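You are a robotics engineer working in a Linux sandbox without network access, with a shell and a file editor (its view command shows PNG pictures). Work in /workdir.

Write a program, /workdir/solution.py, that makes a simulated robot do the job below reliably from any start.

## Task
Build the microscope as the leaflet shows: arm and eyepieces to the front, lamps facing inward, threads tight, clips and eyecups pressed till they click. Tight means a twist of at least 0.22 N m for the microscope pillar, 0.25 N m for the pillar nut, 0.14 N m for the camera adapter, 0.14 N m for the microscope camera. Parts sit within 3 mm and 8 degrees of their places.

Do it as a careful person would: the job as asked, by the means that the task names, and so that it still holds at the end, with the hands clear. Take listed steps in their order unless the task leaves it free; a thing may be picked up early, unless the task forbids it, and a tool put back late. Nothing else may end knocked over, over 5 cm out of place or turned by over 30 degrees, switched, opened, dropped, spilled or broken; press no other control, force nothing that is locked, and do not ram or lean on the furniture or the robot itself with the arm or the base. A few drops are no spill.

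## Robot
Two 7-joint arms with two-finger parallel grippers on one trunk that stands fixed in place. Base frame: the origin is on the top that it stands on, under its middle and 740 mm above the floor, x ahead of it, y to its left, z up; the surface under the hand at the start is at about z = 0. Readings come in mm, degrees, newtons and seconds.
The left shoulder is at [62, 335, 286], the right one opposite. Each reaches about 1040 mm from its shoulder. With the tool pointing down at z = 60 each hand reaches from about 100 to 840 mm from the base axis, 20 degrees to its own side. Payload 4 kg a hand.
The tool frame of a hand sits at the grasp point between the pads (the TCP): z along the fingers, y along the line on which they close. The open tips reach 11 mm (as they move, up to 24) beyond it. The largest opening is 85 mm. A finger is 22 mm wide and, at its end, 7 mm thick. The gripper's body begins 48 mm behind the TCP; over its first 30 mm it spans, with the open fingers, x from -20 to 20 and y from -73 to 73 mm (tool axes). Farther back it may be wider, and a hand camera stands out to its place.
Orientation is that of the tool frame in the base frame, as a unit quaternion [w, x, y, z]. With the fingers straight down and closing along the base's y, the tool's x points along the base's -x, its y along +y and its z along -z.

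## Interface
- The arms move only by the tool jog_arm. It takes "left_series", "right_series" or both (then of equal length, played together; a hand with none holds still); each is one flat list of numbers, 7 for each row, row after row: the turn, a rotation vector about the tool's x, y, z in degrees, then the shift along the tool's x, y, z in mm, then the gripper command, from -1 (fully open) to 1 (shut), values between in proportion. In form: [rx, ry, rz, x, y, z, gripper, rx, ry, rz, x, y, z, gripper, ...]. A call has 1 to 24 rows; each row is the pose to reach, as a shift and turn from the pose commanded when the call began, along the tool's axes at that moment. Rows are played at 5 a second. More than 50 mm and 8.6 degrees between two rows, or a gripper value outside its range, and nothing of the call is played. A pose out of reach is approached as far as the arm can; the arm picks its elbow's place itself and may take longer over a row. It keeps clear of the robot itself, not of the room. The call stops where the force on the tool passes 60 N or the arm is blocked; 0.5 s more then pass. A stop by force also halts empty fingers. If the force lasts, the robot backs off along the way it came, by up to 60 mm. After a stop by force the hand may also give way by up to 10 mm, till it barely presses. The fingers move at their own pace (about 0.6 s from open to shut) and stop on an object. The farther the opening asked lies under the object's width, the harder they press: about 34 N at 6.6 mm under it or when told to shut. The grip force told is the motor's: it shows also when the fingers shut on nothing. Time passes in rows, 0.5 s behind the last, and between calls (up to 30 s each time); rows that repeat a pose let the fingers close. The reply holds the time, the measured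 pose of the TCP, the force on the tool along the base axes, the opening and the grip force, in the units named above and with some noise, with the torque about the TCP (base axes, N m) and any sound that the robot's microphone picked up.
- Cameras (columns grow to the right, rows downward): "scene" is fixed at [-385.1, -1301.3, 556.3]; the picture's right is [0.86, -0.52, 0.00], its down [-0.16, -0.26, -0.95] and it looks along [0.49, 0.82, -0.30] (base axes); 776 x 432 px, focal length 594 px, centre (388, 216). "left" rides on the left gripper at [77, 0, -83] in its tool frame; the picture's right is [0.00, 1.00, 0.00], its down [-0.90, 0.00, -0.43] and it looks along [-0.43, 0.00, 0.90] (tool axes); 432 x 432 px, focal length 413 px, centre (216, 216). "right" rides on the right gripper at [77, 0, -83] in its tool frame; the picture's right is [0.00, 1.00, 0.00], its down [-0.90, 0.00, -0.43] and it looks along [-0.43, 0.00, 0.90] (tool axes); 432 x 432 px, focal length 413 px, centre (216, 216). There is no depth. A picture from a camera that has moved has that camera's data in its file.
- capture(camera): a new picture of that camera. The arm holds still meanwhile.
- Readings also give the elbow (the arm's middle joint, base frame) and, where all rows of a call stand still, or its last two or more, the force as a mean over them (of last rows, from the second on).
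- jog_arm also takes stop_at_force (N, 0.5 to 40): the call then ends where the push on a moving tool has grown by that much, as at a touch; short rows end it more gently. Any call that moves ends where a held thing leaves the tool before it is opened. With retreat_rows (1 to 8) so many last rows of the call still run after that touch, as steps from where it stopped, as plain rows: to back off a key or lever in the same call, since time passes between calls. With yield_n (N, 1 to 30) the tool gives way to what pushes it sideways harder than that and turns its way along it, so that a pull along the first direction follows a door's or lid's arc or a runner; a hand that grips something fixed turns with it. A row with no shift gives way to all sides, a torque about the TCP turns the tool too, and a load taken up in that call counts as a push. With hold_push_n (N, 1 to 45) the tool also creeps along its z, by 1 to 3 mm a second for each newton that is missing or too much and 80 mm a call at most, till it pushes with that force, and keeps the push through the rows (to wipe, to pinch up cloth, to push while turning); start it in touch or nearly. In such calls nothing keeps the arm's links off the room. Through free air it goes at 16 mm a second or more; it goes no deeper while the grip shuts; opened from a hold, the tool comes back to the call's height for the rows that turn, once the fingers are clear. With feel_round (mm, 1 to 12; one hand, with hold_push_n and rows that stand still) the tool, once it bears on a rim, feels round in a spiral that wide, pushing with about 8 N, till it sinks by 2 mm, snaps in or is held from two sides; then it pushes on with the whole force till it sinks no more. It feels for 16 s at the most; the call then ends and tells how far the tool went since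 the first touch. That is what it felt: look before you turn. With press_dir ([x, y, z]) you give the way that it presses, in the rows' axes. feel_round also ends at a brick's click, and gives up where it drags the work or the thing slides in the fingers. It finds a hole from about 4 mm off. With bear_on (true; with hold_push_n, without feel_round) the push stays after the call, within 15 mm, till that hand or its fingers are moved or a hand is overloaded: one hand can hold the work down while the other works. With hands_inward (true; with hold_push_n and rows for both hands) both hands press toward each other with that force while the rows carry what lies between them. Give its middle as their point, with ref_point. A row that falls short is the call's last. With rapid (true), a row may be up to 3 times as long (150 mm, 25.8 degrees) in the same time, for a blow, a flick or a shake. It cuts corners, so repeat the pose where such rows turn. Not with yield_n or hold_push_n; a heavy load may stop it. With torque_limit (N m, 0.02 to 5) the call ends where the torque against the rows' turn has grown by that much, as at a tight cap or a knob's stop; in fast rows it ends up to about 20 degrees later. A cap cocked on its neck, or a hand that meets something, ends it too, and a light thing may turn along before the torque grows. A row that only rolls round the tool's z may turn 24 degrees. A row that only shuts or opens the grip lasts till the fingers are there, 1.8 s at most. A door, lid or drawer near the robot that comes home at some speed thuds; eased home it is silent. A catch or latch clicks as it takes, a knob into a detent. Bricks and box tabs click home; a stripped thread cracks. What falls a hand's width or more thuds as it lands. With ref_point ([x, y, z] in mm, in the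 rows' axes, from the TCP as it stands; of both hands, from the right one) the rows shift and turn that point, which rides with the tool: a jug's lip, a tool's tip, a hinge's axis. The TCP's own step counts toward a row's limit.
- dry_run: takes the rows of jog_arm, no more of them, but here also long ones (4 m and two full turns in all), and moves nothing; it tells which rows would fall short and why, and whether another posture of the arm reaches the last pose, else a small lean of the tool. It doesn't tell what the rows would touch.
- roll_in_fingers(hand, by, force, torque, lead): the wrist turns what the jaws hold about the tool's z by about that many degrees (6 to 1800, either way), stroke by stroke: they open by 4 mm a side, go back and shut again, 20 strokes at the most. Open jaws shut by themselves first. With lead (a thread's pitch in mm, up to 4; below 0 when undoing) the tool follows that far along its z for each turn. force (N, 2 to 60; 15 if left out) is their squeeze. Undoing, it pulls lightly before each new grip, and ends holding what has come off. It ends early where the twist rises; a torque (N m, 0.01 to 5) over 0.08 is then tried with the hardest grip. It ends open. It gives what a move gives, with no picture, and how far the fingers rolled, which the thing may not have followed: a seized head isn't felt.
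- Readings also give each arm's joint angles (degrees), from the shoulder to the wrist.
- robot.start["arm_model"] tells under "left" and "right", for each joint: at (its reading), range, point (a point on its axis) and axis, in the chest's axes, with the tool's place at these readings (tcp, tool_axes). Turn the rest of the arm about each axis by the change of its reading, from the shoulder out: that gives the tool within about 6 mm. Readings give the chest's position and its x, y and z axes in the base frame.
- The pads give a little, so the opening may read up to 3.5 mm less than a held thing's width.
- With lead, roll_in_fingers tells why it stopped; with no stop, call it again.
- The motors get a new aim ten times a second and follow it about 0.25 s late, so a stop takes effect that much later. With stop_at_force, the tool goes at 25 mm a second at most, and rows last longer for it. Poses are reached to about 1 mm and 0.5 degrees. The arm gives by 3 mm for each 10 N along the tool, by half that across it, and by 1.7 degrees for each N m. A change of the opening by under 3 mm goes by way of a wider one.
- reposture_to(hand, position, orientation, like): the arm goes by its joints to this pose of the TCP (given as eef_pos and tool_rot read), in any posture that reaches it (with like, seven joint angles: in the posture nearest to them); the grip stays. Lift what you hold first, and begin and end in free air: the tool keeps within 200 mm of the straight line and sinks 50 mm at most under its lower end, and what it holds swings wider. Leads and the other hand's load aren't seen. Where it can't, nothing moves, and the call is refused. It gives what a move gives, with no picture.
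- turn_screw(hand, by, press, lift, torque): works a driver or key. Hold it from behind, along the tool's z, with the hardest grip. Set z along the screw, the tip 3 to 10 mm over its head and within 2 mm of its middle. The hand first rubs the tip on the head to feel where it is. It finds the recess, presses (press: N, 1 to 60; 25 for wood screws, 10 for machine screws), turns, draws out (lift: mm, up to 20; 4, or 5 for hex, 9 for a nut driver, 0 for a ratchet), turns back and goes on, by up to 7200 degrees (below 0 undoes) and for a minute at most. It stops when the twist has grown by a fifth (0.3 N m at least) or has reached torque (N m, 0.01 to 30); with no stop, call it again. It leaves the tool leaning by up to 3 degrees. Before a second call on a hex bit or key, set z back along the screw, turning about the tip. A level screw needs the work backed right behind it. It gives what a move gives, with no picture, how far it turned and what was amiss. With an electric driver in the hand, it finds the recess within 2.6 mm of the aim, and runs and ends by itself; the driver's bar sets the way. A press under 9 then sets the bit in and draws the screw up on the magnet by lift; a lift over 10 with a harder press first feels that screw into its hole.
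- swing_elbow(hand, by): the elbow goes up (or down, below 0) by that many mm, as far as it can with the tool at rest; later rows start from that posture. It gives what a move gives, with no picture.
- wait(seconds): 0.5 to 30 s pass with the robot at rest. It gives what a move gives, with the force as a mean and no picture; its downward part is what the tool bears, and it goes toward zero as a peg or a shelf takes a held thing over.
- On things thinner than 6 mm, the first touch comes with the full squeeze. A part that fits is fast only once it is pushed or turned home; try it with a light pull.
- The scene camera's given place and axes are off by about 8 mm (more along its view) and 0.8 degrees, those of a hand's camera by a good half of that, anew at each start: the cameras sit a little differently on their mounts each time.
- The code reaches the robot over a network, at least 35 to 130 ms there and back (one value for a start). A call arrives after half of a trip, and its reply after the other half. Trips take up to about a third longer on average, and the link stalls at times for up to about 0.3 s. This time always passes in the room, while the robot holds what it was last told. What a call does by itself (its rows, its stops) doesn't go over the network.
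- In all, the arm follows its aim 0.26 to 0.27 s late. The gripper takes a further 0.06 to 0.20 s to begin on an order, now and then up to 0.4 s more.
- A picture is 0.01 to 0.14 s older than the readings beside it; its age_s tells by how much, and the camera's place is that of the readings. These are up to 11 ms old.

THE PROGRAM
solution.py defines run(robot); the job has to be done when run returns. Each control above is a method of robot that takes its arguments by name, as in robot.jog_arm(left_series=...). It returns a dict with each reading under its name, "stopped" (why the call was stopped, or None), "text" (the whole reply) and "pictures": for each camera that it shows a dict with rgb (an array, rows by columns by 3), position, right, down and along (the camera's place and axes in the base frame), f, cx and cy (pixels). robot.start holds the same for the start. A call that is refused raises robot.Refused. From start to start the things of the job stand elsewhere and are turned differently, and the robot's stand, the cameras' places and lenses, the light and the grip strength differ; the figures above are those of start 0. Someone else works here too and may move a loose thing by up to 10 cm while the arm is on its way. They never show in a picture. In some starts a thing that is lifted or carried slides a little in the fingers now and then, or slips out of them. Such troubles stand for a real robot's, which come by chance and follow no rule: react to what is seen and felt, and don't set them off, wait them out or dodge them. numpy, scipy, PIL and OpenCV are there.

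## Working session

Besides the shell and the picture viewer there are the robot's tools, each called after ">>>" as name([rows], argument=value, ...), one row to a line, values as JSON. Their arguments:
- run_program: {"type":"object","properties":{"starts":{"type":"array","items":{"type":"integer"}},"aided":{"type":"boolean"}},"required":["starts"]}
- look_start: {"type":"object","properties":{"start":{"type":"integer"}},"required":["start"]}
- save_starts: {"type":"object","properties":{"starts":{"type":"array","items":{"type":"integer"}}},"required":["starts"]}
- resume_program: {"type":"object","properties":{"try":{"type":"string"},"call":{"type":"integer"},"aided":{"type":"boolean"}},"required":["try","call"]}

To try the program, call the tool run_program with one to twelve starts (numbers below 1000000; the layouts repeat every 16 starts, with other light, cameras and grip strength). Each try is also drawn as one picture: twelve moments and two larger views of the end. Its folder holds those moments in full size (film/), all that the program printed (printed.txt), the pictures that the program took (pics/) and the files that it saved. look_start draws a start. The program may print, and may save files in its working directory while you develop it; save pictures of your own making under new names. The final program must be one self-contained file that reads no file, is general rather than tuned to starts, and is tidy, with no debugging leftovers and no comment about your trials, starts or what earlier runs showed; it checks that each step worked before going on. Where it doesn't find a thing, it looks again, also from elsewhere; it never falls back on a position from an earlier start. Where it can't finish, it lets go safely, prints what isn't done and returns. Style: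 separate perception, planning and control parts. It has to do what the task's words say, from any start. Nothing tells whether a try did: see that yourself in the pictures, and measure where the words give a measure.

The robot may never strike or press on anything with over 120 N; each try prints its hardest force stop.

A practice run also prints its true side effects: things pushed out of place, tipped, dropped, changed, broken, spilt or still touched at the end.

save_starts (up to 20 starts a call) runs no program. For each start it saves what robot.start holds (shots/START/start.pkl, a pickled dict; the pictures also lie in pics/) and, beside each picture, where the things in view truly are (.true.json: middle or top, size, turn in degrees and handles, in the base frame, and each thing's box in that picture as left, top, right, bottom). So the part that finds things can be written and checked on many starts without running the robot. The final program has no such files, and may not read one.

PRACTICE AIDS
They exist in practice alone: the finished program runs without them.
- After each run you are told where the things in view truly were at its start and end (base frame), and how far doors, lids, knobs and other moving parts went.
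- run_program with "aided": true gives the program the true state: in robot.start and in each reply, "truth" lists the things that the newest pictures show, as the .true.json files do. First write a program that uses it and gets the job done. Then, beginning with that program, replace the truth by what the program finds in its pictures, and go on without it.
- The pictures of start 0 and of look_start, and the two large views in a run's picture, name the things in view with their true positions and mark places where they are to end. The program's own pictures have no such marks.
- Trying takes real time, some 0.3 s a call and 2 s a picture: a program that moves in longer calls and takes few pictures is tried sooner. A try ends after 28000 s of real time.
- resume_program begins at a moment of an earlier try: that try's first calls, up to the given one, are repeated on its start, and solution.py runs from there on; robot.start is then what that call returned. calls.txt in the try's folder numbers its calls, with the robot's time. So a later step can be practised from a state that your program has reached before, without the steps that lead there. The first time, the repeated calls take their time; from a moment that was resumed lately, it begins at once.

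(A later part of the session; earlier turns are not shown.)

```bash
cd /workdir && sed -n 1,250p src/64_fitter.py
```

```text
@dataclass
class Hold:
    """A part in a hand: the grasp, the part's pose in the tool frame, and how the hand's camera shows it."""
    hand: Hand
    part: Part
    grasp: Grasp
    opening: float
    load: np.ndarray
    imprint: Imprint = None
    target: Station = None      # where the part is to go, as long as it isn't in its guide

    @property
    def body(self):
        return Body(self.part.mesh, self.hand.pose @ self.load)

    @property
    def empty(self):
        return self.hand.width < 2.5 and not self.grasp.grip.thin

    @property
    def present_grasp(self):
        grasp = copy.copy(self.grasp)
        grasp.pose = inverse(self.load)
        return grasp

    def tool_for(self, pose):
        return pose @ inverse(self.load)

    def height_over(self, goal):
        return (inverse(goal) @ self.body.pose)[2, 3]


class Carrier:
    """Takes parts, carries them and puts them down."""

    SLOW, BRISK = 1.2, 5.0      # mm for each row, where a touch is and isn't expected

    def __init__(self, crew):
        self.crew, self.desk, self.planner = crew, crew.desk, crew.planner
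        self.hold = self.last_view = None
        self.tare = np.zeros(3)

    def failing_berth(self, transfer):
        """The berth of a transfer to which there is no route that the arm can follow, if there is one."""
        hand, start, end = self.crew.hands[transfer.side], transfer.start, transfer.end
        self.crew.park(self.crew.other(hand))
        part, poses = start.station.part, []
        loaded = np.vstack([hand_boxes(start.grasp.grip.width), load_box(part.mesh, inverse(start.grasp.pose))])
        legs = [(start, partial(self.crew.passage, hand, start.tool @ shift(z=-STAND_OFF), hand_boxes(85))),
                (end, partial(self.crew.route, hand, shift(*start.station.way) @ start.tool,
                              shift(*end.station.way) @ end.tool, loaded, [part], True))]
        for berth, find_route in legs[:1 if start.station is end.station else 2]:
            route = find_route()
            poses += [*spaced(route, 11), berth.tool] if route else []
            if not route or not hand.reaches(poses):
                log('not reached', transfer.side, berth is start, berth.grasp.tilt, berth.grasp.azimuth, route and hand.robot.last_text)  #DEV
                return berth
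        return None

    def workable(self, plan, rooms):
        """The best transfer of a plan that the arm can follow, or None."""
        for _ in range(10):
            transfer = plan(rooms)
            failing = transfer and self.failing_berth(transfer)
            if not failing:
                log_plan(transfer)  #DEV
                return transfer
            self.planner.shunned.append((transfer.side, failing.tool, np.inf))
        return None

    def choose(self, plan, part):
        """A transfer by a plan for a part, or None.  Loose parts that are in the way are moved first."""
        for _ in range(3):
            transfer = self.workable(plan, self.crew.rooms([part]))
            if transfer or not self.make_room(plan, part):
                break
        for slack in (0.0, 1.0, 2.0):
            transfer = transfer or self.workable(plan, self.crew.rooms([part], wary=False, slack=slack))
        return transfer

    def make_room(self, plan, part):
        """Moves a loose part that hinders a plan to a free place; returns whether it could."""
        others = [other for other in self.desk.loose() if other is not part]
        ideal = plan(self.crew.rooms([part, *others]))
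        if ideal is None:
            return False
        berths = ideal.start, ideal.end
        gaps = {other: min(berth.distance_from(other) for berth in berths) for other in others}
        for other in sorted((other for other in others if gaps[other] < 8), key=gaps.get):
            stops = self.crew.stops(other, steady_rests(other.kind), other.middle,
                                    [apply(berth.tool, [0, 0, z]) for berth in berths for z in (0, -150)])
            transfer = self.workable(partial(self.planner.transfer, other.kind, station_of(other), [], stops),
                                     self.crew.rooms([other]))
            if transfer:
                self.take(transfer)
                self.put_down(transfer.goal)
                return True
        return False

    def plan_for(self, part, guides):
        """The plan that brings a part to the first of some guides.  The others may serve as stops."""
        between_both = [330, np.clip((part.middle[1] + guides[0].pose[1, 3]) / 2, -250, 100)]
        stops = self.crew.stops(part, steady_rests(part.kind), between_both) + guides[1:]
        return partial(self.planner.transfer, part.kind, station_of(part), stops, guides[:1])

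    def easiest(self, kind, guides):
        """The loose part of a kind that is brought to its guide most easily."""
        def effort(part):
            transfer = self.plan_for(part, guides)(self.crew.rooms([part]))
            return transfer.cost if transfer else np.inf

        parts = [part for part in self.desk.loose() if part.kind == kind]
        if not parts:
            raise NotFound(f'the {kind} is not to be seen')
        return min(parts, key=effort) if len(parts) > 1 else parts[0]

    def fetch(self, kind, guides):
        """Takes a loose part of a kind so that it can be brought to one of the guides; returns that transfer."""
        part = self.easiest(kind, guides)
        for _ in range(5):
            if part.lean > 8 or part.quality < Desk.LIKELY:
                part = self.crew.inspect(part)
            transfer = self.choose(self.plan_for(part, guides), part)
            if transfer is None:
                part.quality = 0
                self.tip_over(part)
                raise Trouble(f'no hand can bring the {kind} to its place from where it lay')
            self.take(transfer)
            if transfer.end.station in guides:
                self.hold.opening = transfer.end.opening
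                return transfer
            self.put_down(transfer.goal)
        raise Trouble(f'the {kind} could not be handed on')

    def tip_over(self, part):
        """Lets a part that lies awkwardly tip on to another side, on a free place; returns whether a hand could."""
        stops = self.crew.stops(part, tipping_rests(part), part.middle, count=2)
        transfer = self.choose(partial(self.planner.transfer, part.kind, station_of(part), [], stops), part)
        if transfer:
            self.take(transfer)
            self.put_down(transfer.goal)
            self.desk.forget(part)
        return bool(transfer)

    def approach(self, transfer):
        """Brings the open hand before the part that it is to take; returns a view from there."""
        hand = self.crew.hands[transfer.side]
        hand.aim_fingers(85)
        self.crew.travel(hand, transfer.start.tool @ shift(z=-STAND_OFF))
        return hand.look()

    def take(self, transfer):
        """Looks at a part once more, grips it and lifts it."""
        station, part = transfer.start.station, transfer.start.station.part
        view = self.approach(transfer)
        self.desk.review([view], part)
        log('seen', part.kind, to_twist(inverse(station.pose) @ part.pose), part.quality, keep=(part, view))  #DEV
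        if self.desk.lost or gap(station.pose, part.pose)[0] > 5:
            raise Trouble('a part has been moved')
        self.grip(transfer)
        self.note_load()
        self.hold.target = Station(transfer.goal, transfer.end.station.way, transfer.end.station.floor)
        if self.hold.hand.slide(station.way, self.BRISK, stop_at_force=WEIGHTS[part.kind] + 7) and not self.hold.empty:
            self.desk.held = None
            raise Trouble(f'the {part.kind} did not come up freely')
        self.require_hold()

    def grip(self, transfer):
        """Comes in from the stand-off, ready to stop at a touch, and shuts the fingers on the part."""
        hand, grasp, part = self.crew.hands[transfer.side], transfer.start.grasp, transfer.start.station.part
        tool = part.pose @ grasp.pose
        before = tool @ shift(z=max(apply(inverse(grasp.pose), part.mesh.cloud)[:, 2].min(), -40) - 29)
        hand.aim_fingers(transfer.start.opening)
        self.hold = Hold(hand, part, grasp, transfer.start.opening, inverse(grasp.pose))
        hand.glide(before, 20)
        hand.settle(before, 0.8)
        self.tare = hand.read('mean force')
        if not hand.glide(tool, self.BRISK, stop_at_force=6):
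            hand.settle(tool)
        elif gap(hand.pose, tool)[0] > 3:
            raise Trouble(f'the fingers met something on the way to the {part.kind}')
        self.ease_off(1.5)
        hand.set_opening(0)
        log('grip', hand.width, hand.read('finger_force'), hand.read('mean force'), to_twist(inverse(tool) @ hand.pose))  #DEV
        if abs(hand.width - grasp.grip.width) > 4:
            raise Trouble(f'the fingers missed the {part.kind}')
        centred = to_twist(inverse(hand.pose) @ tool) * [1, 0, 1, 0, 1, 0]
        self.hold.load = from_twist(centred) @ inverse(grasp.pose)

    def note_load(self):
        """Notes that the gripped part goes with the hand from now on, and how it shows there."""
        hold = self.hold
        view = hold.hand.look()
        self.desk.held = hold.part
        hold.imprint = Imprint(hold.body, view, hold.hand.pose, hold.grasp.contact, near(self.desk.things(), hold.part, 50))
        log('in hand', to_twist(inverse(hold.load) @ hold.imprint.load), hold.imprint.support, keep=(Body(hold.part.mesh, hold.hand.pose @ hold.imprint.load), view))  #DEV

    def require_hold(self):
        if self.hold.empty:
            raise Trouble(f'the {self.hold.part.kind} has slipped out of the fingers')

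    def check_hold(self):
        """Looks whether the part has slid in the fingers, and notes its new place there; returns the view."""
        hold = self.hold
        view, tool, before = hold.hand.look(), hold.hand.pose, hold.imprint
        self.require_hold()
        others = near(self.desk.things(), hold.body, 50)
        share = before.share(view, tool, others)
        log('hold', share, hold.hand.width, keep=(hold.body, view))  #DEV
        if share < 0.3:
            hold.imprint = before.after_slide(view, tool, others)
            distance, angle = gap(*(imprint.load @ shift(*hold.grasp.contact) for imprint in (before, hold.imprint)))
            hold.load = hold.imprint.load @ inverse(before.load) @ hold.load
            log('slid', to_twist(inverse(before.load) @ hold.imprint.load), before.support, hold.imprint.support, keep=(hold.body, view))  #DEV
            print(f'The {hold.part.kind} has slid in the fingers by {distance:.0f} mm and {angle:.0f} degrees.')
            hindered = angle > 4 and hold.target and not self.berth_at([hold.target])
            if hindered or hold.imprint.support < min(0.42, 0.85 * before.support):
                raise Trouble(f'the {hold.part.kind} sits badly in the fingers')
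        view.own_parts.append(hold.body)
        return view

    def berth_at(self, stations):
        """The best berth at one of some stations for the held part as it sits in the fingers, or None."""
        hold = self.hold
        plan = partial(self.planner.delivery, hold.part.kind, hold.hand.side, hold.present_grasp, stations)
        return plan(self.crew.rooms()) or plan(self.crew.rooms(wary=False, slack=1.0))

    def carry(self, pose):
        """Brings the held part to a pose, and returns a view from there."""
        hold = self.hold
        inject_drop(self, pose)  #DEV
        self.crew.travel(hold.hand, hold.tool_for(pose), load_box(hold.part.mesh, hold.load))
        return self.check_hold()

    def hover(self, pose):
        """Brings the held part exactly to a pose nearby; returns whether it got there without a touch."""
        hand, tool = self.hold.hand, self.hold.tool_for(pose)
        free = not hand.glide(tool, self.BRISK, stop_at_force=5)
        if free:
            hand.settle(tool)
            self.tare = hand.read('mean force')
        self.require_hold()
        return free

    def ease_off(self, push):
        """Draws back along the fingers as far as they press harder than a push."""
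        hand = self.hold.hand
        excess = (hand.rest() - self.tare) @ -hand.pose[:3, 2] - push
```

```bash
cd /workdir && cat src/70_job.py
```

```text
# ======================================================================
# The job
# ======================================================================

class Job:
    """Follows the leaflet."""

    ATTEMPTS = 12
    PILLAR_GIVE = 60.0      # degrees that the pillar turns on for each N m

    HEAD_START = 3.0        # degrees that the head is set short while it has threads to bear, which drag it along

    # For the parts that can be turned in their seats: how far they may stay askew, and the most twist to use.
    STRAIGHTENING = {'clip': (3.0, 0.15), 'arm': (1.2, 0.6), 'head': (1.5, 0.15)}

    def __init__(self, robot):
        self.crew = Crew(robot)
        self.desk, self.planner, self.fitter = self.crew.desk, self.crew.planner, Fitter(self.crew)
        self.twists = {}

    def tasks(self):
        """The name of each thing to do, and how to do it."""
        for step in STEPS:
            yield f'fit the {step.name}', partial(self.build, step)
            if step.kind == 'pillar':
                yield 'make sure that the pillar is tight', self.tighten_pillar
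            if step.kind == 'clip':
                yield f'straighten the {step.name}', partial(self.straighten, step.name, step.name)
            if step.click:
                yield f'make sure that the {step.name} holds', partial(self.secure, step)
            if step.kind == 'nut':
                yield 'turn the arm to the front', partial(self.straighten, 'focus arm', 'focus arm')
            if step.kind in ('head', 'adapter'):
                yield f'straighten the head by the {step.name}', partial(
                    self.straighten, 'viewing head', step.name, self.HEAD_START, tolerance=2.5)
            if step.kind == 'camera':
                yield 'turn the head to the front', partial(self.straighten, 'viewing head', 'camera')
        yield 'make sure that the arm points to the front', partial(self.straighten, 'focus arm', 'zoom body', tolerance=3.0)
        yield 'make sure that the head points to the front', partial(self.straighten, 'viewing head', 'camera')

    def run(self):
        tasks = list(self.tasks())
        try:
            if not resume(self, tasks):  #DEV
              self.crew.get_ready(); self.crew.take_stock()  #DEV
            #PROD self.crew.get_ready()
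            #PROD self.crew.take_stock()
            while tasks:
                checkpoint(self, tasks)  #DEV
                self.insist(*tasks[0])
                tasks.pop(0)
        except (Trouble, self.crew.refusal) as trouble:
            print(f'Giving up: {trouble}.')
        self.clear_away()
        undone = [name for name, _ in tasks] + [
            f'get the {step.name} tight' for step in STEPS
            if step.name in self.twists and self.twists[step.name] < step.thread.needed]
        log('twists', self.twists)  #DEV
        print(f'Not done: {", ".join(undone)}.' if undone else 'The microscope is built.')

    def insist(self, name, task):
        self.planner.shunned.clear()
        patience = self.ATTEMPTS
        while patience > 0:
            try:
                self.fitter.free_hand()
                if self.desk.base_in_doubt:
                    self.crew.find_base()
                return task()
            except (Trouble, self.crew.refusal) as trouble:
                print(f'Trying to {name}: {trouble}.')
                patience -= 3 if isinstance(trouble, NotFound) else 1
                fail_fast(self)  #DEV
        raise Trouble(f'could not {name}')

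    def clear_away(self):
        for action in (self.fitter.free_hand, *(partial(self.crew.park, hand) for hand in self.crew.hands.values())):
            try:
                action()
            except (Trouble, self.crew.refusal) as trouble:
                print(f'Clearing away: {trouble}.')

    def seat_of(self, step):
        """Where a part is to go.  The arm is set a little short, by as much as the nut will turn the pillar on."""
        lack = max(NUT_THREAD.stages[-1][0] - self.twists.get('pillar', 0), 0)
        short = {'arm': min(0.5 + self.PILLAR_GIVE * lack, 6.5), 'head': self.HEAD_START}.get(step.kind, 0)
        return self.desk.built[step.onto].pose @ turn('z', short) @ step.seat

    def build(self, step):
        fitter, desk = self.fitter, self.desk
        self.crew.sounds.clear()
        part = self.crew.find_in_guide(step, self.seat_of(step)) if desk.missing()[step.kind] else None
        if desk.missing()[step.kind] or desk.lost:
            self.crew.find_missing()
        goal = self.take_up(step, part) if part else self.bring(step)
        fitter.seat(goal, min(step.rest, fitter.hold.height_over(goal)) if part and step.thread else step.rest)
        if step.click:
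            fitter.click(goal)
        if step.thread:
            self.twists[step.name] = fitter.screw(goal, step.thread)
        part = fitter.hold.part
        part.pose = self.seat_of(step) if SYMMETRY[step.kind] != 360 else goal
        if step.kind == 'camera':
            part.pose = level_pose(fitter.hold.body.pose, part.pose[2, 3])
        desk.built[step.name] = part
        fitter.let_go()
        if not (step.thread or self.crew.heard_last('snap', 'click')):
            self.verify(step)

    def bring(self, step):
        """Brings a part into the mouth of its guide; returns the pose in which it is to end.
        A lamp that can't be brought there rightly turned is first set in crosswise, and taken anew."""
        fitter = self.fitter
        for yaws in ((0, 90, 180, 270) if step.kind == 'lamp' else (0,), (0,)):
            seat = self.seat_of(step)
            guides = [Station(seat @ turn('z', yaw), seat[:3, 2] * (step.depth + 15), fee=5.0 * bool(yaw),
                              threaded=bool(step.thread)) for yaw in yaws]
            transfer = fitter.fetch(step.kind, guides)
            goal = self.insert(step, inverse(seat) @ transfer.goal)
            if transfer.end.station is guides[0]:
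                break
            fitter.seat(goal, step.rest)
            fitter.hold.part.pose = goal
            fitter.let_go()
        return goal

    def insert(self, step, spin):
        """Brings the held part into the mouth of its guide, turned from its seat by a spin; returns its goal."""
        fitter = self.fitter
        for offsets in fitter.PROBES:
            views = [fitter.carry(self.seat_of(step) @ spin @ shift(z=step.depth + height)) for height in (65, 30)]
            self.crew.locate(step.onto, views)
            goal = self.seat_of(step) @ spin
            if fitter.enter(goal, step, offsets):
                return goal
            fitter.lift(goal, step.depth + 30)
        self.desk.base_in_doubt = True
        raise Trouble(f'the {step.kind} does not find its opening')

    def take_up(self, step, part):
        """Grips a part that is in its guide already; returns the pose in which it is to end."""
        seat = self.seat_of(step)
        try:
            self.take_hold(part, GRIPS[step.kind][:1], threaded=bool(step.thread))
            self.fitter.note_load()
        finally:
            if self.desk.held is None:
                self.desk.forget(part)
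        return seat @ level_pose(inverse(seat) @ part.pose)

    def take_hold(self, part, grips, threaded=False, sweep=0.0):
        """Grips a part that stays on the microscope, after a look at it, with room to turn it by a sweep."""
        station = Station(part.pose, part.pose[:3, 2], threaded=threaded, part=part, sweep=sweep)
        transfer = self.fitter.choose(partial(self.planner.hold, station, grips), part)
        if transfer is None:
            raise OutOfReach(f'no hand can take hold of the {part.kind}')
        view = self.fitter.approach(transfer)
        for name in [name for name, other in self.desk.built.items() if other is part]:
            self.crew.locate(name, [view], loose=True)
        self.fitter.grip(transfer)

    def verify(self, step):
        """Checks that a part has stayed in its seat, with a second look if the first leaves a doubt."""
        desk, part, view = self.desk, self.desk.built[step.name], self.fitter.last_view
        fit = fit_pose(part, [view], [1, 1, 2, 0.5, 0.5, 3 * bool(SYMMETRY[part.kind])], near(desk.things(), part), part.pose)
        log('after', to_twist(inverse(part.pose) @ fit.pose), fit.support, round(fit.length), keep=(Body(part.mesh, fit.pose), view))  #DEV
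        if fit.support > 0.35 and fit.length > 60 and (inverse(part.pose) @ fit.pose)[2, 3] < 3:
            return
        del desk.built[step.name]
        desk.forget(part)
        found = self.crew.find_in_guide(step, part.pose, 0.3)
        if found is None or (inverse(part.pose) @ found.pose)[2, 3] > 2.5:
            if found:
                desk.forget(found)
            raise Trouble(f'the {step.kind} has not stayed in its seat')
        desk.built[step.name] = found

    def secure(self, step):
        """Presses a part home again if it was heard to pop out of its catch."""
        part = self.desk.built[step.name]
        for _ in range(3):
            if not self.crew.heard_last('pop'):
                return
            self.take_hold(part, GRIPS[step.kind][:1])
            self.fitter.click(part.pose)
            self.fitter.let_go()
        raise Trouble(f'the {step.kind} does not stay in its catch')

    def tighten_pillar(self):
        """Where the fingers have slipped early on the pillar's shaft, its wide foot gives them more leverage."""
        pillar, twist, stages = self.desk.built['pillar'], self.twists['pillar'], PILLAR_THREAD.stages
        if twist < PILLAR_THREAD.enough:
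            with contextlib.suppress(OutOfReach):
                self.take_hold(pillar, (PILLAR_FOOT,), sweep=Fitter.LAST_STROKE)
                self.twists['pillar'] = max(twist, self.fitter.tighten(pillar.pose[:3, 3].copy(), stages))
                self.fitter.let_go()

    def skew_of(self, name):
        """How far a built part is turned from the base's front, counterclockwise, after a look at it."""
        part, base = self.desk.built[name], self.desk.built['base']
        if not self.crew.locate(name, [self.fitter.last_view], loose=True):
            self.crew.locate(name, self.crew.look_round(part.middle, 170 + 2 * part.mesh.radius, (-45, 45)), loose=True)
        log('skew', name, wrap(heading(part.pose[:3, 0]) - heading(base.pose[:3, 0])))  #DEV
        return wrap(heading(part.pose[:3, 0]) - heading(base.pose[:3, 0]))

    def straighten(self, name, handle, aim=0.0, tolerance=None):
        """Turns a built part about its axis till it points to the front, or to an aim beside that.
        The handle is the part itself or one that is fast on it."""
        part, handle = self.desk.built[name], self.desk.built[handle]
        usual_tolerance, torque = self.STRAIGHTENING[part.kind]
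        for _ in range(3):
            skew = self.skew_of(name) - aim
            if abs(skew) < (tolerance or usual_tolerance):
                return
            try:
                self.take_hold(handle, GRIPS[handle.kind][:2], sweep=skew)
            except OutOfReach:
                break
            turned = self.fitter.swivel(part.pose[:3, 3], skew, torque)
            self.desk.move_built(name, part.pose @ turn('z', -turned))
            self.fitter.let_go()
        if abs(self.skew_of(name)) > 6:
            raise Trouble(f'the {name} stays askew')


def run(robot):
    robot = Watched(robot)  #DEV
    Job(robot).run()
```

```bash
cd /workdir && sed -n 250,490p src/64_fitter.py
```

```text
        excess = (hand.rest() - self.tare) @ -hand.pose[:3, 2] - push
        if excess > 0.7:
            hand.glide(hand.pose @ shift(z=-0.3 * excess))

    def let_go(self):
        """Eases off, opens the fingers, draws back and takes a view from there."""
        hand = self.hold.hand
        self.ease_off(WEIGHTS[self.hold.part.kind] + 1.5)
        hand.set_opening(max(self.hold.opening, hand.width))
        self.hold = self.desk.held = None
        hand.glide(hand.pose @ shift(z=-STAND_OFF), 20)
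        hand.set_opening(85)
        self.last_view = hand.look()

    def put_down(self, pose):
        """Lays the held part on the desk."""
        hold = self.hold
        self.carry(shift(z=35) @ pose)
        if self.hover(shift(z=5) @ pose):
            hold.hand.slide(-12 * UP, self.SLOW, stop_at_force=2.5)
        hold.part.pose, hold.opening = pose, hold.grasp.opening()
        self.let_go()
        if hold.part.plumb:
            self.desk.review([self.last_view], hold.part)
        if hold.part not in self.desk.parts:
            raise Trouble(f'the {hold.part.kind} has not stayed where it was put')

    def set_aside(self):
        """Lets the held part down on a free place till it touches, however it may sit in the fingers."""
        hold, hand = self.hold, self.hold.hand
        hand.slide(25 * unit(UP - hand.pose[:3, 2]), self.BRISK, stop_at_force=10)
        rests = [*steady_rests(hold.part.kind), (laid(hold.part.mesh, hold.part.pose), 15.0)]
        berth = self.berth_at(self.crew.stops(hold.part, rests, hold.body.middle))
        if berth is None:
            hold.load = inverse(hold.grasp.pose)
            berth = self.berth_at([station_of(hold.part)])
        if berth is None:
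            raise Trouble(f'there is no free place for the {hold.part.kind}')
        try:
            self.crew.travel(hand, shift(z=30) @ berth.tool, load_box(hold.part.mesh, hold.load) + [-10, 10])
        except Trouble:
            self.planner.shunned.append((hand.side, berth.tool, np.inf))
            raise
        self.tare = hand.rest()
        hand.slide(-38 * UP, 2 * self.SLOW, stop_at_force=3)
        hold.part.pose, hold.opening = hold.body.pose, berth.opening
        self.desk.forget(hold.part)
        self.let_go()

    def free_hand(self):
        """Ends a hold that a trouble has left.  A part that was carried has to be found anew."""
        hold = self.hold
        if hold is None:
            return
        hold.hand.rest()
        if self.desk.held is None:
            self.planner.shunned.append((hold.hand.side, hold.part.pose @ hold.grasp.pose, 1.5))
            hold.part.quality = 0
            self.let_go()
        elif hold.empty or hold.target is None:
            hold.part.pose = hold.body.pose
            self.desk.forget(hold.part)
            self.let_go()
        else:
            self.set_aside()


class Fitter(Carrier):
    """Sets parts in their places: by feel, with a click, or on a thread."""

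    LAST_STROKE = 27.0      # degrees that a stage of tightening may take

    # Where to feel for an opening, round by round, with a new look before each round.
    PROBES = [[(0, 0)], [(0, 0), *ring(1.1, 6)], [(0, 0), *ring(2.2, 12)], [(0, 0), *ring(3.3, 16)]]

    @staticmethod
    def gentleness(goal):
        """A push at a slant turns the head, so it has to be lighter."""
        return 1.0 if goal[2, 2] > 0.9 else 0.6

    def lower(self, goal, height, stride):
        """Lowers the held part along the goal's axis to a height over it; returns whether it met something."""
        hold, share = self.hold, self.gentleness(goal)
        met = hold.hand.slide(goal[:3, 2] * (height - hold.height_over(goal)), stride * share, stop_at_force=3.5 * share)
        self.require_hold()
        log('  lower', height, bool(met), to_twist(inverse(goal) @ hold.body.pose))  #DEV
        return bool(met)

    def lift(self, goal, height):
        self.hold.hand.slide(goal[:3, 2] * (height - self.hold.height_over(goal)), self.BRISK, stop_at_force=15)
        self.require_hold()

    def give_way(self, goal):
        """Moves along with what pushes the held part sideways; returns whether there was such a push."""
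        hand, axis = self.hold.hand, goal[:3, 2]
        force = hand.rest() - self.tare
        sideways = force - axis * (force @ axis)
        log('  force', force @ goal[:3, :3], 'at', to_twist(inverse(goal) @ self.hold.body.pose))  #DEV
        if np.linalg.norm(sideways) < 1.8 * self.gentleness(goal):
            return False
        hand.slide(hand.deflection(sideways) + 0.2 * unit(sideways))
        return True

    def enter(self, goal, step, offsets):
        """Feels for the opening at some offsets from the goal's axis; returns whether the held part is in it."""
        hold, highest = self.hold, step.mouth
        if not self.hover(goal @ shift(z=step.depth + 3)) or (step.lead and self.lower(goal, step.mouth + 3, self.BRISK)):
            return False
        for offset in offsets:
            if not self.hover(goal @ shift(*offset, step.mouth + 3)):
                break
            for _ in range(3):
                met = self.lower(goal, max(step.mouth - 5, step.rest - 2.5), self.SLOW)
                highest = max(highest, hold.height_over(goal))
                inside = highest - min(2.5, 0.55 * (step.mouth - step.rest))
                if not met or hold.height_over(goal) < inside:
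                    hold.target = None
                    return True
                hold.hand.press(-goal[:3, 2], 5 * self.gentleness(goal))
                if not self.give_way(goal) and hold.height_over(goal) > inside:
                    break
            self.lift(goal, step.mouth + 3)
        return False

    def seat(self, goal, rest):
        """Lowers the held part down its guide till it bears at a height over the goal."""
        hold, jams = self.hold, 0
        while jams < 9:
            self.give_way(goal)
            height = hold.height_over(goal)
            if height < rest - 6:
                break
            near_seat = height < rest + 6
            if self.lower(goal, *((min(height, rest) - 3, self.SLOW) if near_seat else (max(height - 45, rest + 4), self.BRISK))):
                hold.hand.press(-goal[:3, 2], (4 + jams) * self.gentleness(goal))
                if not self.give_way(goal) and hold.height_over(goal) < rest + 2.5:
                    return
                jams += 1
                if jams % 3 == 2:
                    self.check_hold()
        raise Trouble(f'the {hold.part.kind} does not come to its seat')

    def click(self, goal):
        """Presses the held part ever harder till it clicks.  If nothing is heard, a light pull tells if it is fast."""
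        hand = self.hold.hand
        for force in (4, 6, 8, 10, 12, 15, 18):
            if self.crew.heard_last('snap', 'click'):
                return
            hand.press(-goal[:3, 2], force)
            self.give_way(goal)
        if not self.crew.heard_last('snap', 'click'):
            self.ease_off(0)
            fast = hand.slide(2.5 * goal[:3, 2], 0.4, stop_at_force=2)
            hand.press(-goal[:3, 2], 8)
            if not fast:
                raise Trouble(f'the {self.hold.part.kind} does not click')
            self.crew.sounds.clear()

    def swivel(self, centre, degrees, torque):
        """Turns the held part clockwise about an upright axis, with no more than a twist; returns how far it went."""
        hand, turned = self.hold.hand, 0.0
        self.give_way(np.eye(4))
        before = heading(hand.pose[:3, 1])
        for _ in range(3):
            stopped = hand.twist(centre, degrees - turned, 0.8, torque_limit=torque)
            self.give_way(np.eye(4))
            turned = wrap(before - heading(hand.pose[:3, 1]))
            log('  swivel', degrees, turned, hand.torque_about(centre), stopped)  #DEV
            if stopped or abs(degrees - turned) < 0.4:
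                break
        return turned

    def follow_push(self, centre):
        """Shifts the noted centre of a thread toward where the part pushes the hand."""
        hand = self.hold.hand
        centre[:2] += 0.5 * hand.deflection(hand.read('ft_force'))[:2]

    def regrip(self, centre, back):
        """Opens the fingers, turns back about a thread, and grips the part anew where it stands at a centre."""
        hold, hand = self.hold, self.hold.hand
        hold.load, self.tare = inverse(hold.grasp.pose), np.zeros(3)
        place = shift(*centre + hand.deflection(hand.read('ft_force')))
        pace = 7 if hold.grasp.tilt else 12
        yaws = heading(hold.body.pose[:3, 0]) + np.linspace(0, back, int(np.ceil(abs(back) / pace)) + 1)
        poses = [hand.pose, *(place @ turn('z', yaw) @ hold.grasp.pose for yaw in [*yaws, yaws[-1], yaws[-1], yaws[-1]])]
        hand.play(poses, [85 if SYMMETRY[hold.part.kind] else hold.opening] * (len(poses) - 1) + [0])
        self.require_hold()
        log('  regrip', hand.width, hand.read('finger_force'), hand.read('ft_force'), hand.pose[:3, 3] - centre)  #DEV
        self.follow_push(centre)

    def tighten(self, centre, stages):
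        """Turns the held part on from stage to stage, each time with a new grip, till a twist isn't reached.
        Returns the last twist that was, or else the twist at which the fingers slipped."""
        hand, reached = self.hold.hand, 0.0
        for torque, push in stages:
            self.give_way(np.eye(4))
            before = heading(hand.pose[:3, 1])
            if push:
                hand.bear_down(push)
            stopped = hand.twist(centre, min(6 + 150 * (torque - max(reached, 0.1)), self.LAST_STROKE), 1.2,
                                 torque_limit=torque, **({'hold_push_n': push} if push else {}))
            log('  tighten', torque, bool(stopped), wrap(before - heading(hand.pose[:3, 1])), hand.read('torque'), hand.read('ft_force'), hand.pose[:3, 3] - centre, stopped)  #DEV
            if not stopped:
                return reached or min(hand.torque_about(centre), torque)
            reached = torque
            if torque < stages[-1][0]:
                self.regrip(centre, 0 if SYMMETRY[self.hold.part.kind] else wrap(before - heading(hand.pose[:3, 1])))
        return reached

    def screw(self, goal, thread):
        """Runs the held part down its thread, slowly where that may end, and tightens it; returns the twist reached."""
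        hand, centre = self.hold.hand, self.hold.body.pose[:3, 3]
        height = self.hold.height_over(goal)
        turns, height = (thread.turns, thread.start) if height > thread.start - 2.5 else (0, height)
        turned, twists, stalls = 0.0, [], 0
        while turned < 360 * (thread.turns + 2.5) and stalls < 5:
            before, room, free = hand.pose, max(90 - hand.roll, 8), 360 * turns - 70 - turned
            stroke, pace, push = (min(room, free), 10, thread.push) if free > 15 else (room, 3, thread.last_push)
            stopped = hand.twist(centre, stroke, pace, torque_limit=0.1, hold_push_n=push)
            made = wrap(heading(before[:3, 0]) - heading(hand.pose[:3, 0]) - 90) + 90
            turned, hindered = turned + made, not stopped and made < stroke - 20
            stalls = stalls + 1 if made < 25 else 0
            log('  stroke', round(turned), bool(stopped), hindered, hand.roll, self.hold.height_over(goal), hand.read('ft_force'), hand.read('torque'), hand.pose[:2, 3] - centre[:2], hindered and hand.readings['text'])  #DEV
            self.follow_push(centre)
            centre[2] = goal[2, 3] + max(height - turned / 360 * thread.start / thread.turns, 0)
            if stopped or hindered or hand.roll > 60:
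                self.regrip(centre, 90 * round((hand.roll + (0 if stopped else 90)) / 90))
            if hindered:
                hand.raise_elbow()
            if stopped:
                twists.append(self.tighten(centre, thread.stages))
                if twists[-1] >= thread.enough or sum(twist > 0.08 for twist in twists) > 2:
                    return max(twists)
                self.regrip(centre, 90 * round(hand.roll / 90))
                turned += 20
        raise Trouble(f'the {self.hold.part.kind} does not get tight')
```

```bash
cd /workdir && sed -n 95,470p src/50_planning.py
```

```text
        """The part of the room that matters for work at a pose."""
        close = np.linalg.norm(self.points[:, :2] - pose[:2, 3], axis=1) < radius
        return Room([self.points[close], self.high], self.slack)

    def clearance(self, pose, boxes, desk=True):
        """The least distance from some boxes, which ride on a pose, to the things and to the desk."""
        middles, halves = boxes.mean(2), np.ptp(boxes, axis=2) / 2
        local = (self.points - pose[:3, 3].astype(np.float32)) @ pose[:3, :3].astype(np.float32)
        low, high = boxes[..., 0].min(0) - self.FAR, boxes[..., 1].max(0) + self.FAR
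        for axis in (1, 0, 2):
            local = local[(local[:, axis] > low[axis]) & (local[:, axis] < high[axis])]
        result = self.FAR
        if len(local):
            outside = np.abs(local[:, None] - middles) - halves
            distance = np.sqrt(np.square(np.maximum(outside, 0)).sum(2).min()) + min(outside.max(2).min(), 0)
            result = min(result, distance + self.slack)
        if desk:
            result = min(result, (pose[2, 3] + middles @ pose[2, :3] - halves @ np.abs(pose[2, :3])).min())
        return result

    def blocks_sight(self, eye, target):
        """Whether things stand in the line from a camera to a target."""
        way = unit(eye - target)
        along = (self.points - target) @ way
        return ((along > 70) & (np.square(self.points - target).sum(1) - along ** 2 < 15 ** 2)).any()

    def arm_clearance(self, linkage, pose):
        """The least distance from the links between the gripper and the elbow."""
        joints = linkage.joints(pose)
        if np.isnan(joints[1]):
            return -np.inf
        chain = [apply(pose, [0, 0, -220]), linkage.wrist(pose), linkage.elbow(joints)]
        result = min(chain[0][2], chain[1][2])
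        for a, b in zip(chain, chain[1:]):
            share = np.clip((self.high - a) @ (b - a) / ((b - a) @ (b - a)), 0, 1)
            result = np.linalg.norm(self.high - a - share[:, None] * (b - a), axis=1).min(initial=result)
        return result - 55


def arm_cloud(linkage, pose):
    """Points round the links of an arm that holds its tool at a pose."""
    chain = [linkage.shoulder, linkage.elbow(linkage.joints(pose)), linkage.wrist(pose), pose[:3, 3]]
    spine = np.vstack([np.linspace(a, b, 12) for a, b in zip(chain, chain[1:])])
    return (spine[:, None] + 75 * unit(np.array(list(itertools.product((-1, 0, 1), repeat=3)), float))).reshape(-1, 3)


def swept_back(boxes, distance):
    """The room that some boxes take as they come in along their z."""
    boxes = boxes.copy()
    boxes[:, 2, 0] -= distance
    return boxes


def load_box(mesh, pose):
    """The bounds of a held part in the tool frame."""
    points = apply(pose, mesh.cloud)
    return np.c_[points.min(0), points.max(0)][None]


def camera_pose(target, distance, azimuth, slant):
    """A camera that looks down at a target from one side."""
    return shift(*target) @ turn('z', azimuth) @ turn('y', slant) @ shift(z=distance) @ HANGING @ turn('z', 90)


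STAND_OFF = 80.0      # a hand looks at a part from this far back, and comes in from there
SIDES = ('left', 'right')


@dataclass(eq=False)
class Grasp:
    """The fingers on a part, tilted from the axis of a grip and spun about the part's own; a shallow grasp
    suits a part that lies on its side.  The pose is the tool's, in the part's frame."""
    grip: Grip
    azimuth: float
    tilt: float
    shallow: bool = False
    spin: float = 0.0

    def __post_init__(self):
        grip = self.grip
        sin, cos = np.sin(np.radians(abs(self.tilt))), np.cos(np.radians(self.tilt))
        self.depth = max(22 * cos - 11 * max(1 - abs(self.tilt) / 40, 0), 8)
        if self.shallow:
            self.depth = min(self.depth, grip.width / 2 + grip.room - 2)
        corner, slope = 22 * cos - self.depth, sin / max(cos, 1e-6)
        lowest = grip.floor - max(corner - grip.shoulder, 0) * slope
        start = lowest + max(corner, 0) * slope
        self.length = min(grip.top - start, 38 / max(cos, 1e-6), 22 / max(sin, 1e-6))
        frame = turn('z', self.spin) @ turn(*grip.turned) @ shift(grip.centre) @ turn('z', self.azimuth)
        self.contact = apply(frame, [0, 0, start + self.length / 2])
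        tip = shift(np.sign(self.tilt) * (corner - 11 * cos), 0, lowest + 11 * sin) @ turn('y', self.tilt) @ HANGING
        self.pose = frame @ tip @ shift(z=-fingertip_reach(grip.width))

    def opening(self, gape=10):
        return min(self.grip.width + gape, 85)

    def fits(self, own):
        """Whether the fingers hold the part, and the hand comes in clear of the rest of it."""
        return (self.length > 2.5 and own.clearance(self.pose, hand_boxes(self.grip.width), desk=False) > -1.5
                and own.clearance(self.pose, swept_back(hand_boxes(self.opening()), STAND_OFF), desk=False) > 0.4)


@lru_cache(maxsize=4)
def possible_grasps(kind, grips):
    """The grasps that some grips allow on a kind of part."""
    own, families, drawbacks = Room([MESHES[kind].cloud]), [], []
    for rank, grip in enumerate(grips):
        for azimuth, tilt, shallow in itertools.product(grip.azimuths, grip.tilts, (False, True)):
            grasp = Grasp(grip, azimuth, tilt, shallow)
            needless = shallow and (abs(tilt) < 30 or grasp.depth == Grasp(grip, azimuth, tilt).depth)
            if not needless and grasp.fits(own):
                families.append([Grasp(grip, azimuth, tilt, shallow, spin) for spin in range(0, 360, SYMMETRY[kind] or SPIN)])
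                shortness = ramp(grasp.length, min(grip.top - grip.floor, 10), 2.5)
                drawbacks.append(min(rank, 2) * 0.75 + 2 * shortness + 8 * grip.thin)
    return GraspSet(kind, families, drawbacks)


class GraspSet:
    """Families of grasps on a kind of part.  Those of one family differ by a turn after which
    the part looks the same, so that it may be taken with one and left with another."""

    def __init__(self, kind, families, drawbacks):
        self.kind, self.drawbacks = kind, np.array(drawbacks)
        self.grasps = [grasp for family in families for grasp in family]
        self.bounds = np.cumsum([0, *map(len, families)])
        self.poses = np.array([grasp.pose for grasp in self.grasps])
        self.levers = np.array([(MESHES[kind].mass_centre - grasp.contact) / max(grasp.length, 8) for grasp in self.grasps])
        boxes = {family[0].grip: hand_boxes(family[0].grip.width) for family in families}
        boxes = np.array([boxes[grasp.grip] for grasp in self.grasps])
        self.middles, self.halves = boxes.mean(3), np.ptp(boxes, axis=3) / 2

    def heights(self, tools):
        """How high each box of the hand is, for the tool's pose in each grasp."""
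        rows = tools[:, None, 2]
        return rows[..., 3] + (self.middles * rows[..., :3] - self.halves * np.abs(rows[..., :3])).sum(2)


@dataclass(eq=False)
class Station:
    """A part's pose where it is taken or left, the way by which it leaves or comes, the height of
    the surface under it, and the cost of using that place.  A thread is worked along its axis.
    The sweep is how far the hand is to turn the part there, clockwise."""
    pose: np.ndarray
    way: np.ndarray
    floor: float = 0.0
    fee: float = 0.0
    threaded: bool = False
    part: Part = None
    sweep: float = 0.0

    def swept(self, tool, share=1.0):
        return self.pose @ turn('z', -share * self.sweep) @ inverse(self.pose) @ tool


def station_of(part):
    lowest = part.cloud[:, 2].min()
    return Station(part.pose, 40 * UP, min(lowest, 20) if lowest > 1 else 0.0, part=part)


def laid(mesh, pose):
    """A pose, shifted so that the solid lies on the desk with its middle over the origin."""
    return shift(*-apply(pose, mesh.middle)[:2], -apply(pose, mesh.cloud)[:, 2].min()) @ pose


def steady_rests(kind):
    """The poses in which a part may be put down for a while, each with its cost."""
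    mesh = MESHES[kind]
    rests = [laid(mesh, despun(kind, mesh.toppled(np.array(side, float)))) for side in STEADY_SIDES[kind]]
    return [(rest, 2.5 if rest[2, 2] > 0.999 else 4.0 if SYMMETRY[kind] else 5.5) for rest in rests]


def lie_alike(kind, pose, other):
    """Whether a part has the same side up in two poses."""
    return angle_between(pose[2, :3], other[2, :3]) < 25 if SYMMETRY[kind] == 360 else abs(pose[2, 2] - other[2, 2]) < 0.4


def tipping_rests(part):
    """The poses from which a part tips on to another steady side when it is let go, each with its cost.
    A light part may be let go a little over the desk."""
    mesh, rests = part.mesh, []
    leans = [(0, 0), *itertools.product((30, 60), range(0, 360, 45 if SYMMETRY[part.kind] else 180))]
    for (rest, fee), (lean, way) in itertools.product(steady_rests(part.kind), leans):
        pose = laid(mesh, turn('y', lean) @ turn('z', way) @ rest)
        if lie_alike(part.kind, rest, mesh.toppled(-pose[2, :3])) and not lie_alike(part.kind, rest, part.pose):
            rests += [(shift(z=lift) @ pose, fee + lean / 20 + lift / 10) for lift in (0, 30)[:1 + (WEIGHTS[part.kind] < 1)]]
    return rests


@dataclass
class Berth:
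    """A hand at a station: its grasp, and how wide the fingers may open there."""
    station: Station
    grasp: Grasp
    opening: float

    @property
    def tool(self):
        return self.station.pose @ self.grasp.pose

    def distance_from(self, body):
        return Room([body.cloud]).clearance(self.tool, swept_back(hand_boxes(self.opening), STAND_OFF), desk=False)


@dataclass
class Transfer:
    """How a hand takes a part and where it leaves it."""
    side: str
    start: Berth
    end: Berth
    cost: float

    @property
    def goal(self):
        return self.end.tool @ inverse(self.start.grasp.pose)


class Site:
    """What each grasp costs at a station, for each hand.  The costs are guessed
    from the arms' reach, and checked against the things round about on demand."""

    GUESS = 0.7

    def __init__(self, planner, grasps, station, rooms):
        self.planner, self.grasps, self.station, self.rooms = planner, grasps, station, rooms
        self.tools = tools = station.pose @ grasps.poses
        heights = grasps.heights(tools) - station.floor
        lean = np.degrees(np.arccos(np.clip(-tools[:, :3, 2] @ unit(station.way), -1, 1)))
        torque = (np.cross(grasps.levers @ station.pose[:3, :3].T, WEIGHTS[grasps.kind] * UP) * tools[:, :3, 1]).sum(1)
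        shared = self.GUESS + lean / 60 + 2 * ramp(np.abs(torque) / (0.27 * planner.strength), 0.2, 0.9)
        usable = (heights[:, :4].min(1) > 0.5) & (heights[:, 4:].min(1) > 2.5) & (lean < (1 if station.threaded else 100))
        self.costs = np.full((len(SIDES), len(tools)), np.inf)
        for costs, side in zip(self.costs, SIDES):
            strains = [planner.linkages[side].strain(poses) for poses in self.stages(tools[usable])]
            costs[usable] = shared[usable] + np.max(strains, axis=0)
        for side, tool, penalty in planner.shunned:
            alike = (tools[:, :3, :3] * tool[:3, :3]).sum((1, 2)) > 2.85
            self.costs[SIDES.index(side), alike & (np.linalg.norm(tools[:, :3, 3] - tool[:3, 3], axis=1) < 12)] += penalty
        self.openings = np.zeros(self.costs.shape)
        self.table = np.minimum.reduceat(self.costs, grasps.bounds[:-1], axis=1)

    def stages(self, tool):
        return tool, tool @ shift(z=-STAND_OFF), self.station.swept(shift(*self.station.way) @ tool)

    @cached_property
    def surroundings(self):
        return [self.rooms[side].around(self.station.pose) for side in SIDES]

    def berth(self, hand, family):
        """The best berth of a family, after as many checks as it takes to know it."""
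        first, last = self.grasps.bounds[family:family + 2]
        while True:
            best = first + self.costs[hand, first:last].argmin()
            self.table[hand, family] = self.costs[hand, best]
            if self.openings[hand, best] or self.costs[hand, best] == np.inf:
                return Berth(self.station, self.grasps.grasps[best], self.openings[hand, best])
            cost, self.openings[hand, best] = self.check(hand, self.grasps.grasps[best], self.tools[best])
            self.costs[hand, best] += cost - self.GUESS

    def check(self, hand, grasp, tool):
        """The cost of the tight spots as the hand comes in open and moves the part along its way, and the opening."""
        room, station, way, shut = self.surroundings[hand], self.station, self.station.way, hand_boxes(grasp.grip.width)
        for gape, cost in ((10, 0.0), (6, 1.0), (3.5, 3.0)):
            opened = hand_boxes(grasp.opening(gape))
            tips = room.clearance(tool, np.vstack([swept_back(opened[:4], STAND_OFF), shut[:2]]))
            rest = room.clearance(tool, swept_back(opened[4:], STAND_OFF)) if tips > -3 else -9
            if not -3.5 < min(tips - 0.5, rest - 2.5) <= 0:
                break
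        for share in np.linspace(0, 1, int(np.linalg.norm(way) // 30 + abs(station.sweep) // 8) + 2)[1:]:
            moved = station.swept(shift(*way * share) @ tool, share)
            rest = min(rest, room.clearance(moved, shut[2:])) if rest > 2.5 else 0
        linkage = self.planner.linkages[SIDES[hand]]
        links = min(room.arm_clearance(linkage, pose) for pose in self.stages(tool)) if rest > 2.5 and tips > 0.5 else 0
        cost += 2 * ramp(rest, 16, 2.5) + ramp(tips, 6, 0) / 2 + ramp(links, 60, 10)
        return cost if links > 10 else np.inf, grasp.opening(gape)


def cheapest_chain(sources, stops, targets, drawbacks):
    """The cost and the legs of the best way from a source to a target, by up to three stops, as the
    sites' tables have it.  A leg holds the site it starts from, the one it ends at, a hand and a family."""
    ends, best = stops + targets, (np.inf, [])
    tables, fees = np.array([site.table.ravel() for site in ends]), np.array([site.station.fee for site in ends])
    leaving, chains = np.array([site.table.ravel() + site.station.fee for site in sources]), [[] for _ in sources]
    for starts in [sources, *[stops] * 3 * bool(stops)]:
        origins = leaving.argmin(0)
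        arriving = leaving.min(0) + np.tile(drawbacks, len(SIDES)) + tables
        costs = arriving.min(1) + fees
        chains = [chains[origins[column]] + [(starts[origins[column]], end, *divmod(column, len(drawbacks)))]
                  for end, column in zip(ends, arriving.argmin(1))]
        last = len(stops) + costs[len(stops):].argmin()
        best = min(best, (costs[last], chains[last]), key=lambda entry: entry[0])
        leaving = (costs[:, None] + tables)[:len(stops)]
        if leaving.min(initial=np.inf) + tables[len(stops):].min() >= best[0]:
            break
    return best


class Planner:
    """Chooses grasps, and places to look from."""

    DEAREST = 32.0

    def __init__(self, linkages, mounts):
        self.linkages, self.mounts = linkages, mounts
        self.strength = 17.0
        self.shunned = []       # a hand, a pose of its tool that has given trouble, and the cost of trying it again

    def transfer(self, kind, source, stops, targets, rooms):
        """The first transfer on the best way for a part from a source to one of the targets,
        if need be by stops where it is put down and taken anew."""
        grasps = possible_grasps(kind, GRIPS[kind])
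        sources, stops, targets = ([Site(self, grasps, station, rooms) for station in stations]
                                   for stations in ([source], stops, targets))
        while targets:
            cost, legs = cheapest_chain(sources, stops, targets, grasps.drawbacks)
            if cost > self.DEAREST:
                break
            visits = [(site, hand, family) for *sites, hand, family in legs for site in sites]
            if all(self.confirms(*visit) for visit in [visits[0], *visits[:0:-1]]):
                start, end, hand, family = legs[0]
                return Transfer(SIDES[hand], start.berth(hand, family), end.berth(hand, family), cost)
        return None

    @staticmethod
    def confirms(site, hand, family):
        guess = site.table[hand, family]
        site.berth(hand, family)
        return site.table[hand, family] <= guess

    def delivery(self, kind, side, grasp, stations, rooms):
        """The best berth at one of some stations for a hand that has its grasp already, or None."""
        hand, grasps = SIDES.index(side), GraspSet(kind, [[grasp]], [0])
        sites = [Site(self, grasps, station, rooms) for station in stations]
        while sites:
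            site = min(sites, key=lambda site: site.table[hand, 0] + site.station.fee)
            if site.table[hand, 0] == np.inf:
                break
            if self.confirms(site, hand, 0):
                return site.berth(hand, 0)
        return None

    def hold(self, station, grips, rooms):
        """The best way to take hold of a part that stays where it is."""
        site = Site(self, possible_grasps(station.part.kind, grips), station, rooms)
        while True:
            costs = site.table + site.grasps.drawbacks
            hand, family = np.unravel_index(costs.argmin(), costs.shape)
            if costs.min() > self.DEAREST:
                return None
            if self.confirms(site, hand, family):
                return Transfer(SIDES[hand], site.berth(hand, family), site.berth(hand, family), costs.min())

    def viewpoint(self, side, room, target, distance, slant, roll, earlier=()):
        """The cost and the tool's pose of a look at a target, as near to a roll of the wrist as may be,
        and not from the same place as earlier views."""
        linkage = self.linkages[side]
        azimuth = heading(target[:2] - linkage.shoulder[:2]) + roll
        variants = list(itertools.product((0, -20, 20, -45, 45, -70, 70), (1, 0.9, 1.15), (0, -15, 15, -35, 30)))
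        cameras = np.array([camera_pose(target, distance * share, azimuth + extra, slant + more) for extra, share, more in variants])
        tools = cameras @ inverse(self.mounts[side])
        costs = linkage.strain(tools) + np.abs(np.array(variants) - [0, 1, 0]) @ [1 / 100, 2, 1 / 20]
        for view in earlier:
            costs += 1.2 * (np.linalg.norm(cameras[:, :3, 3] - view.eye, axis=1) < 0.2 * distance)
        best = np.inf, None
        for cost, camera, tool in sorted(zip(costs, cameras, tools), key=lambda option: option[0]):
            if cost >= min(best[0], 4):
                break
            if min(room.clearance(tool, hand_boxes(85)), room.arm_clearance(linkage, tool)) > 20:
                best = min(best, (cost + 2 * room.blocks_sight(camera[:3, 3], target), tool), key=lambda option: option[0])
        return best


class Router:
    """Finds a way for a hand, as poses, that passes over the things between a start and a goal."""

    def __init__(self, linkage, room, boxes, start, goal):
        self.linkage, self.room, self.boxes, self.start, self.goal = linkage, room, boxes, start, goal
```

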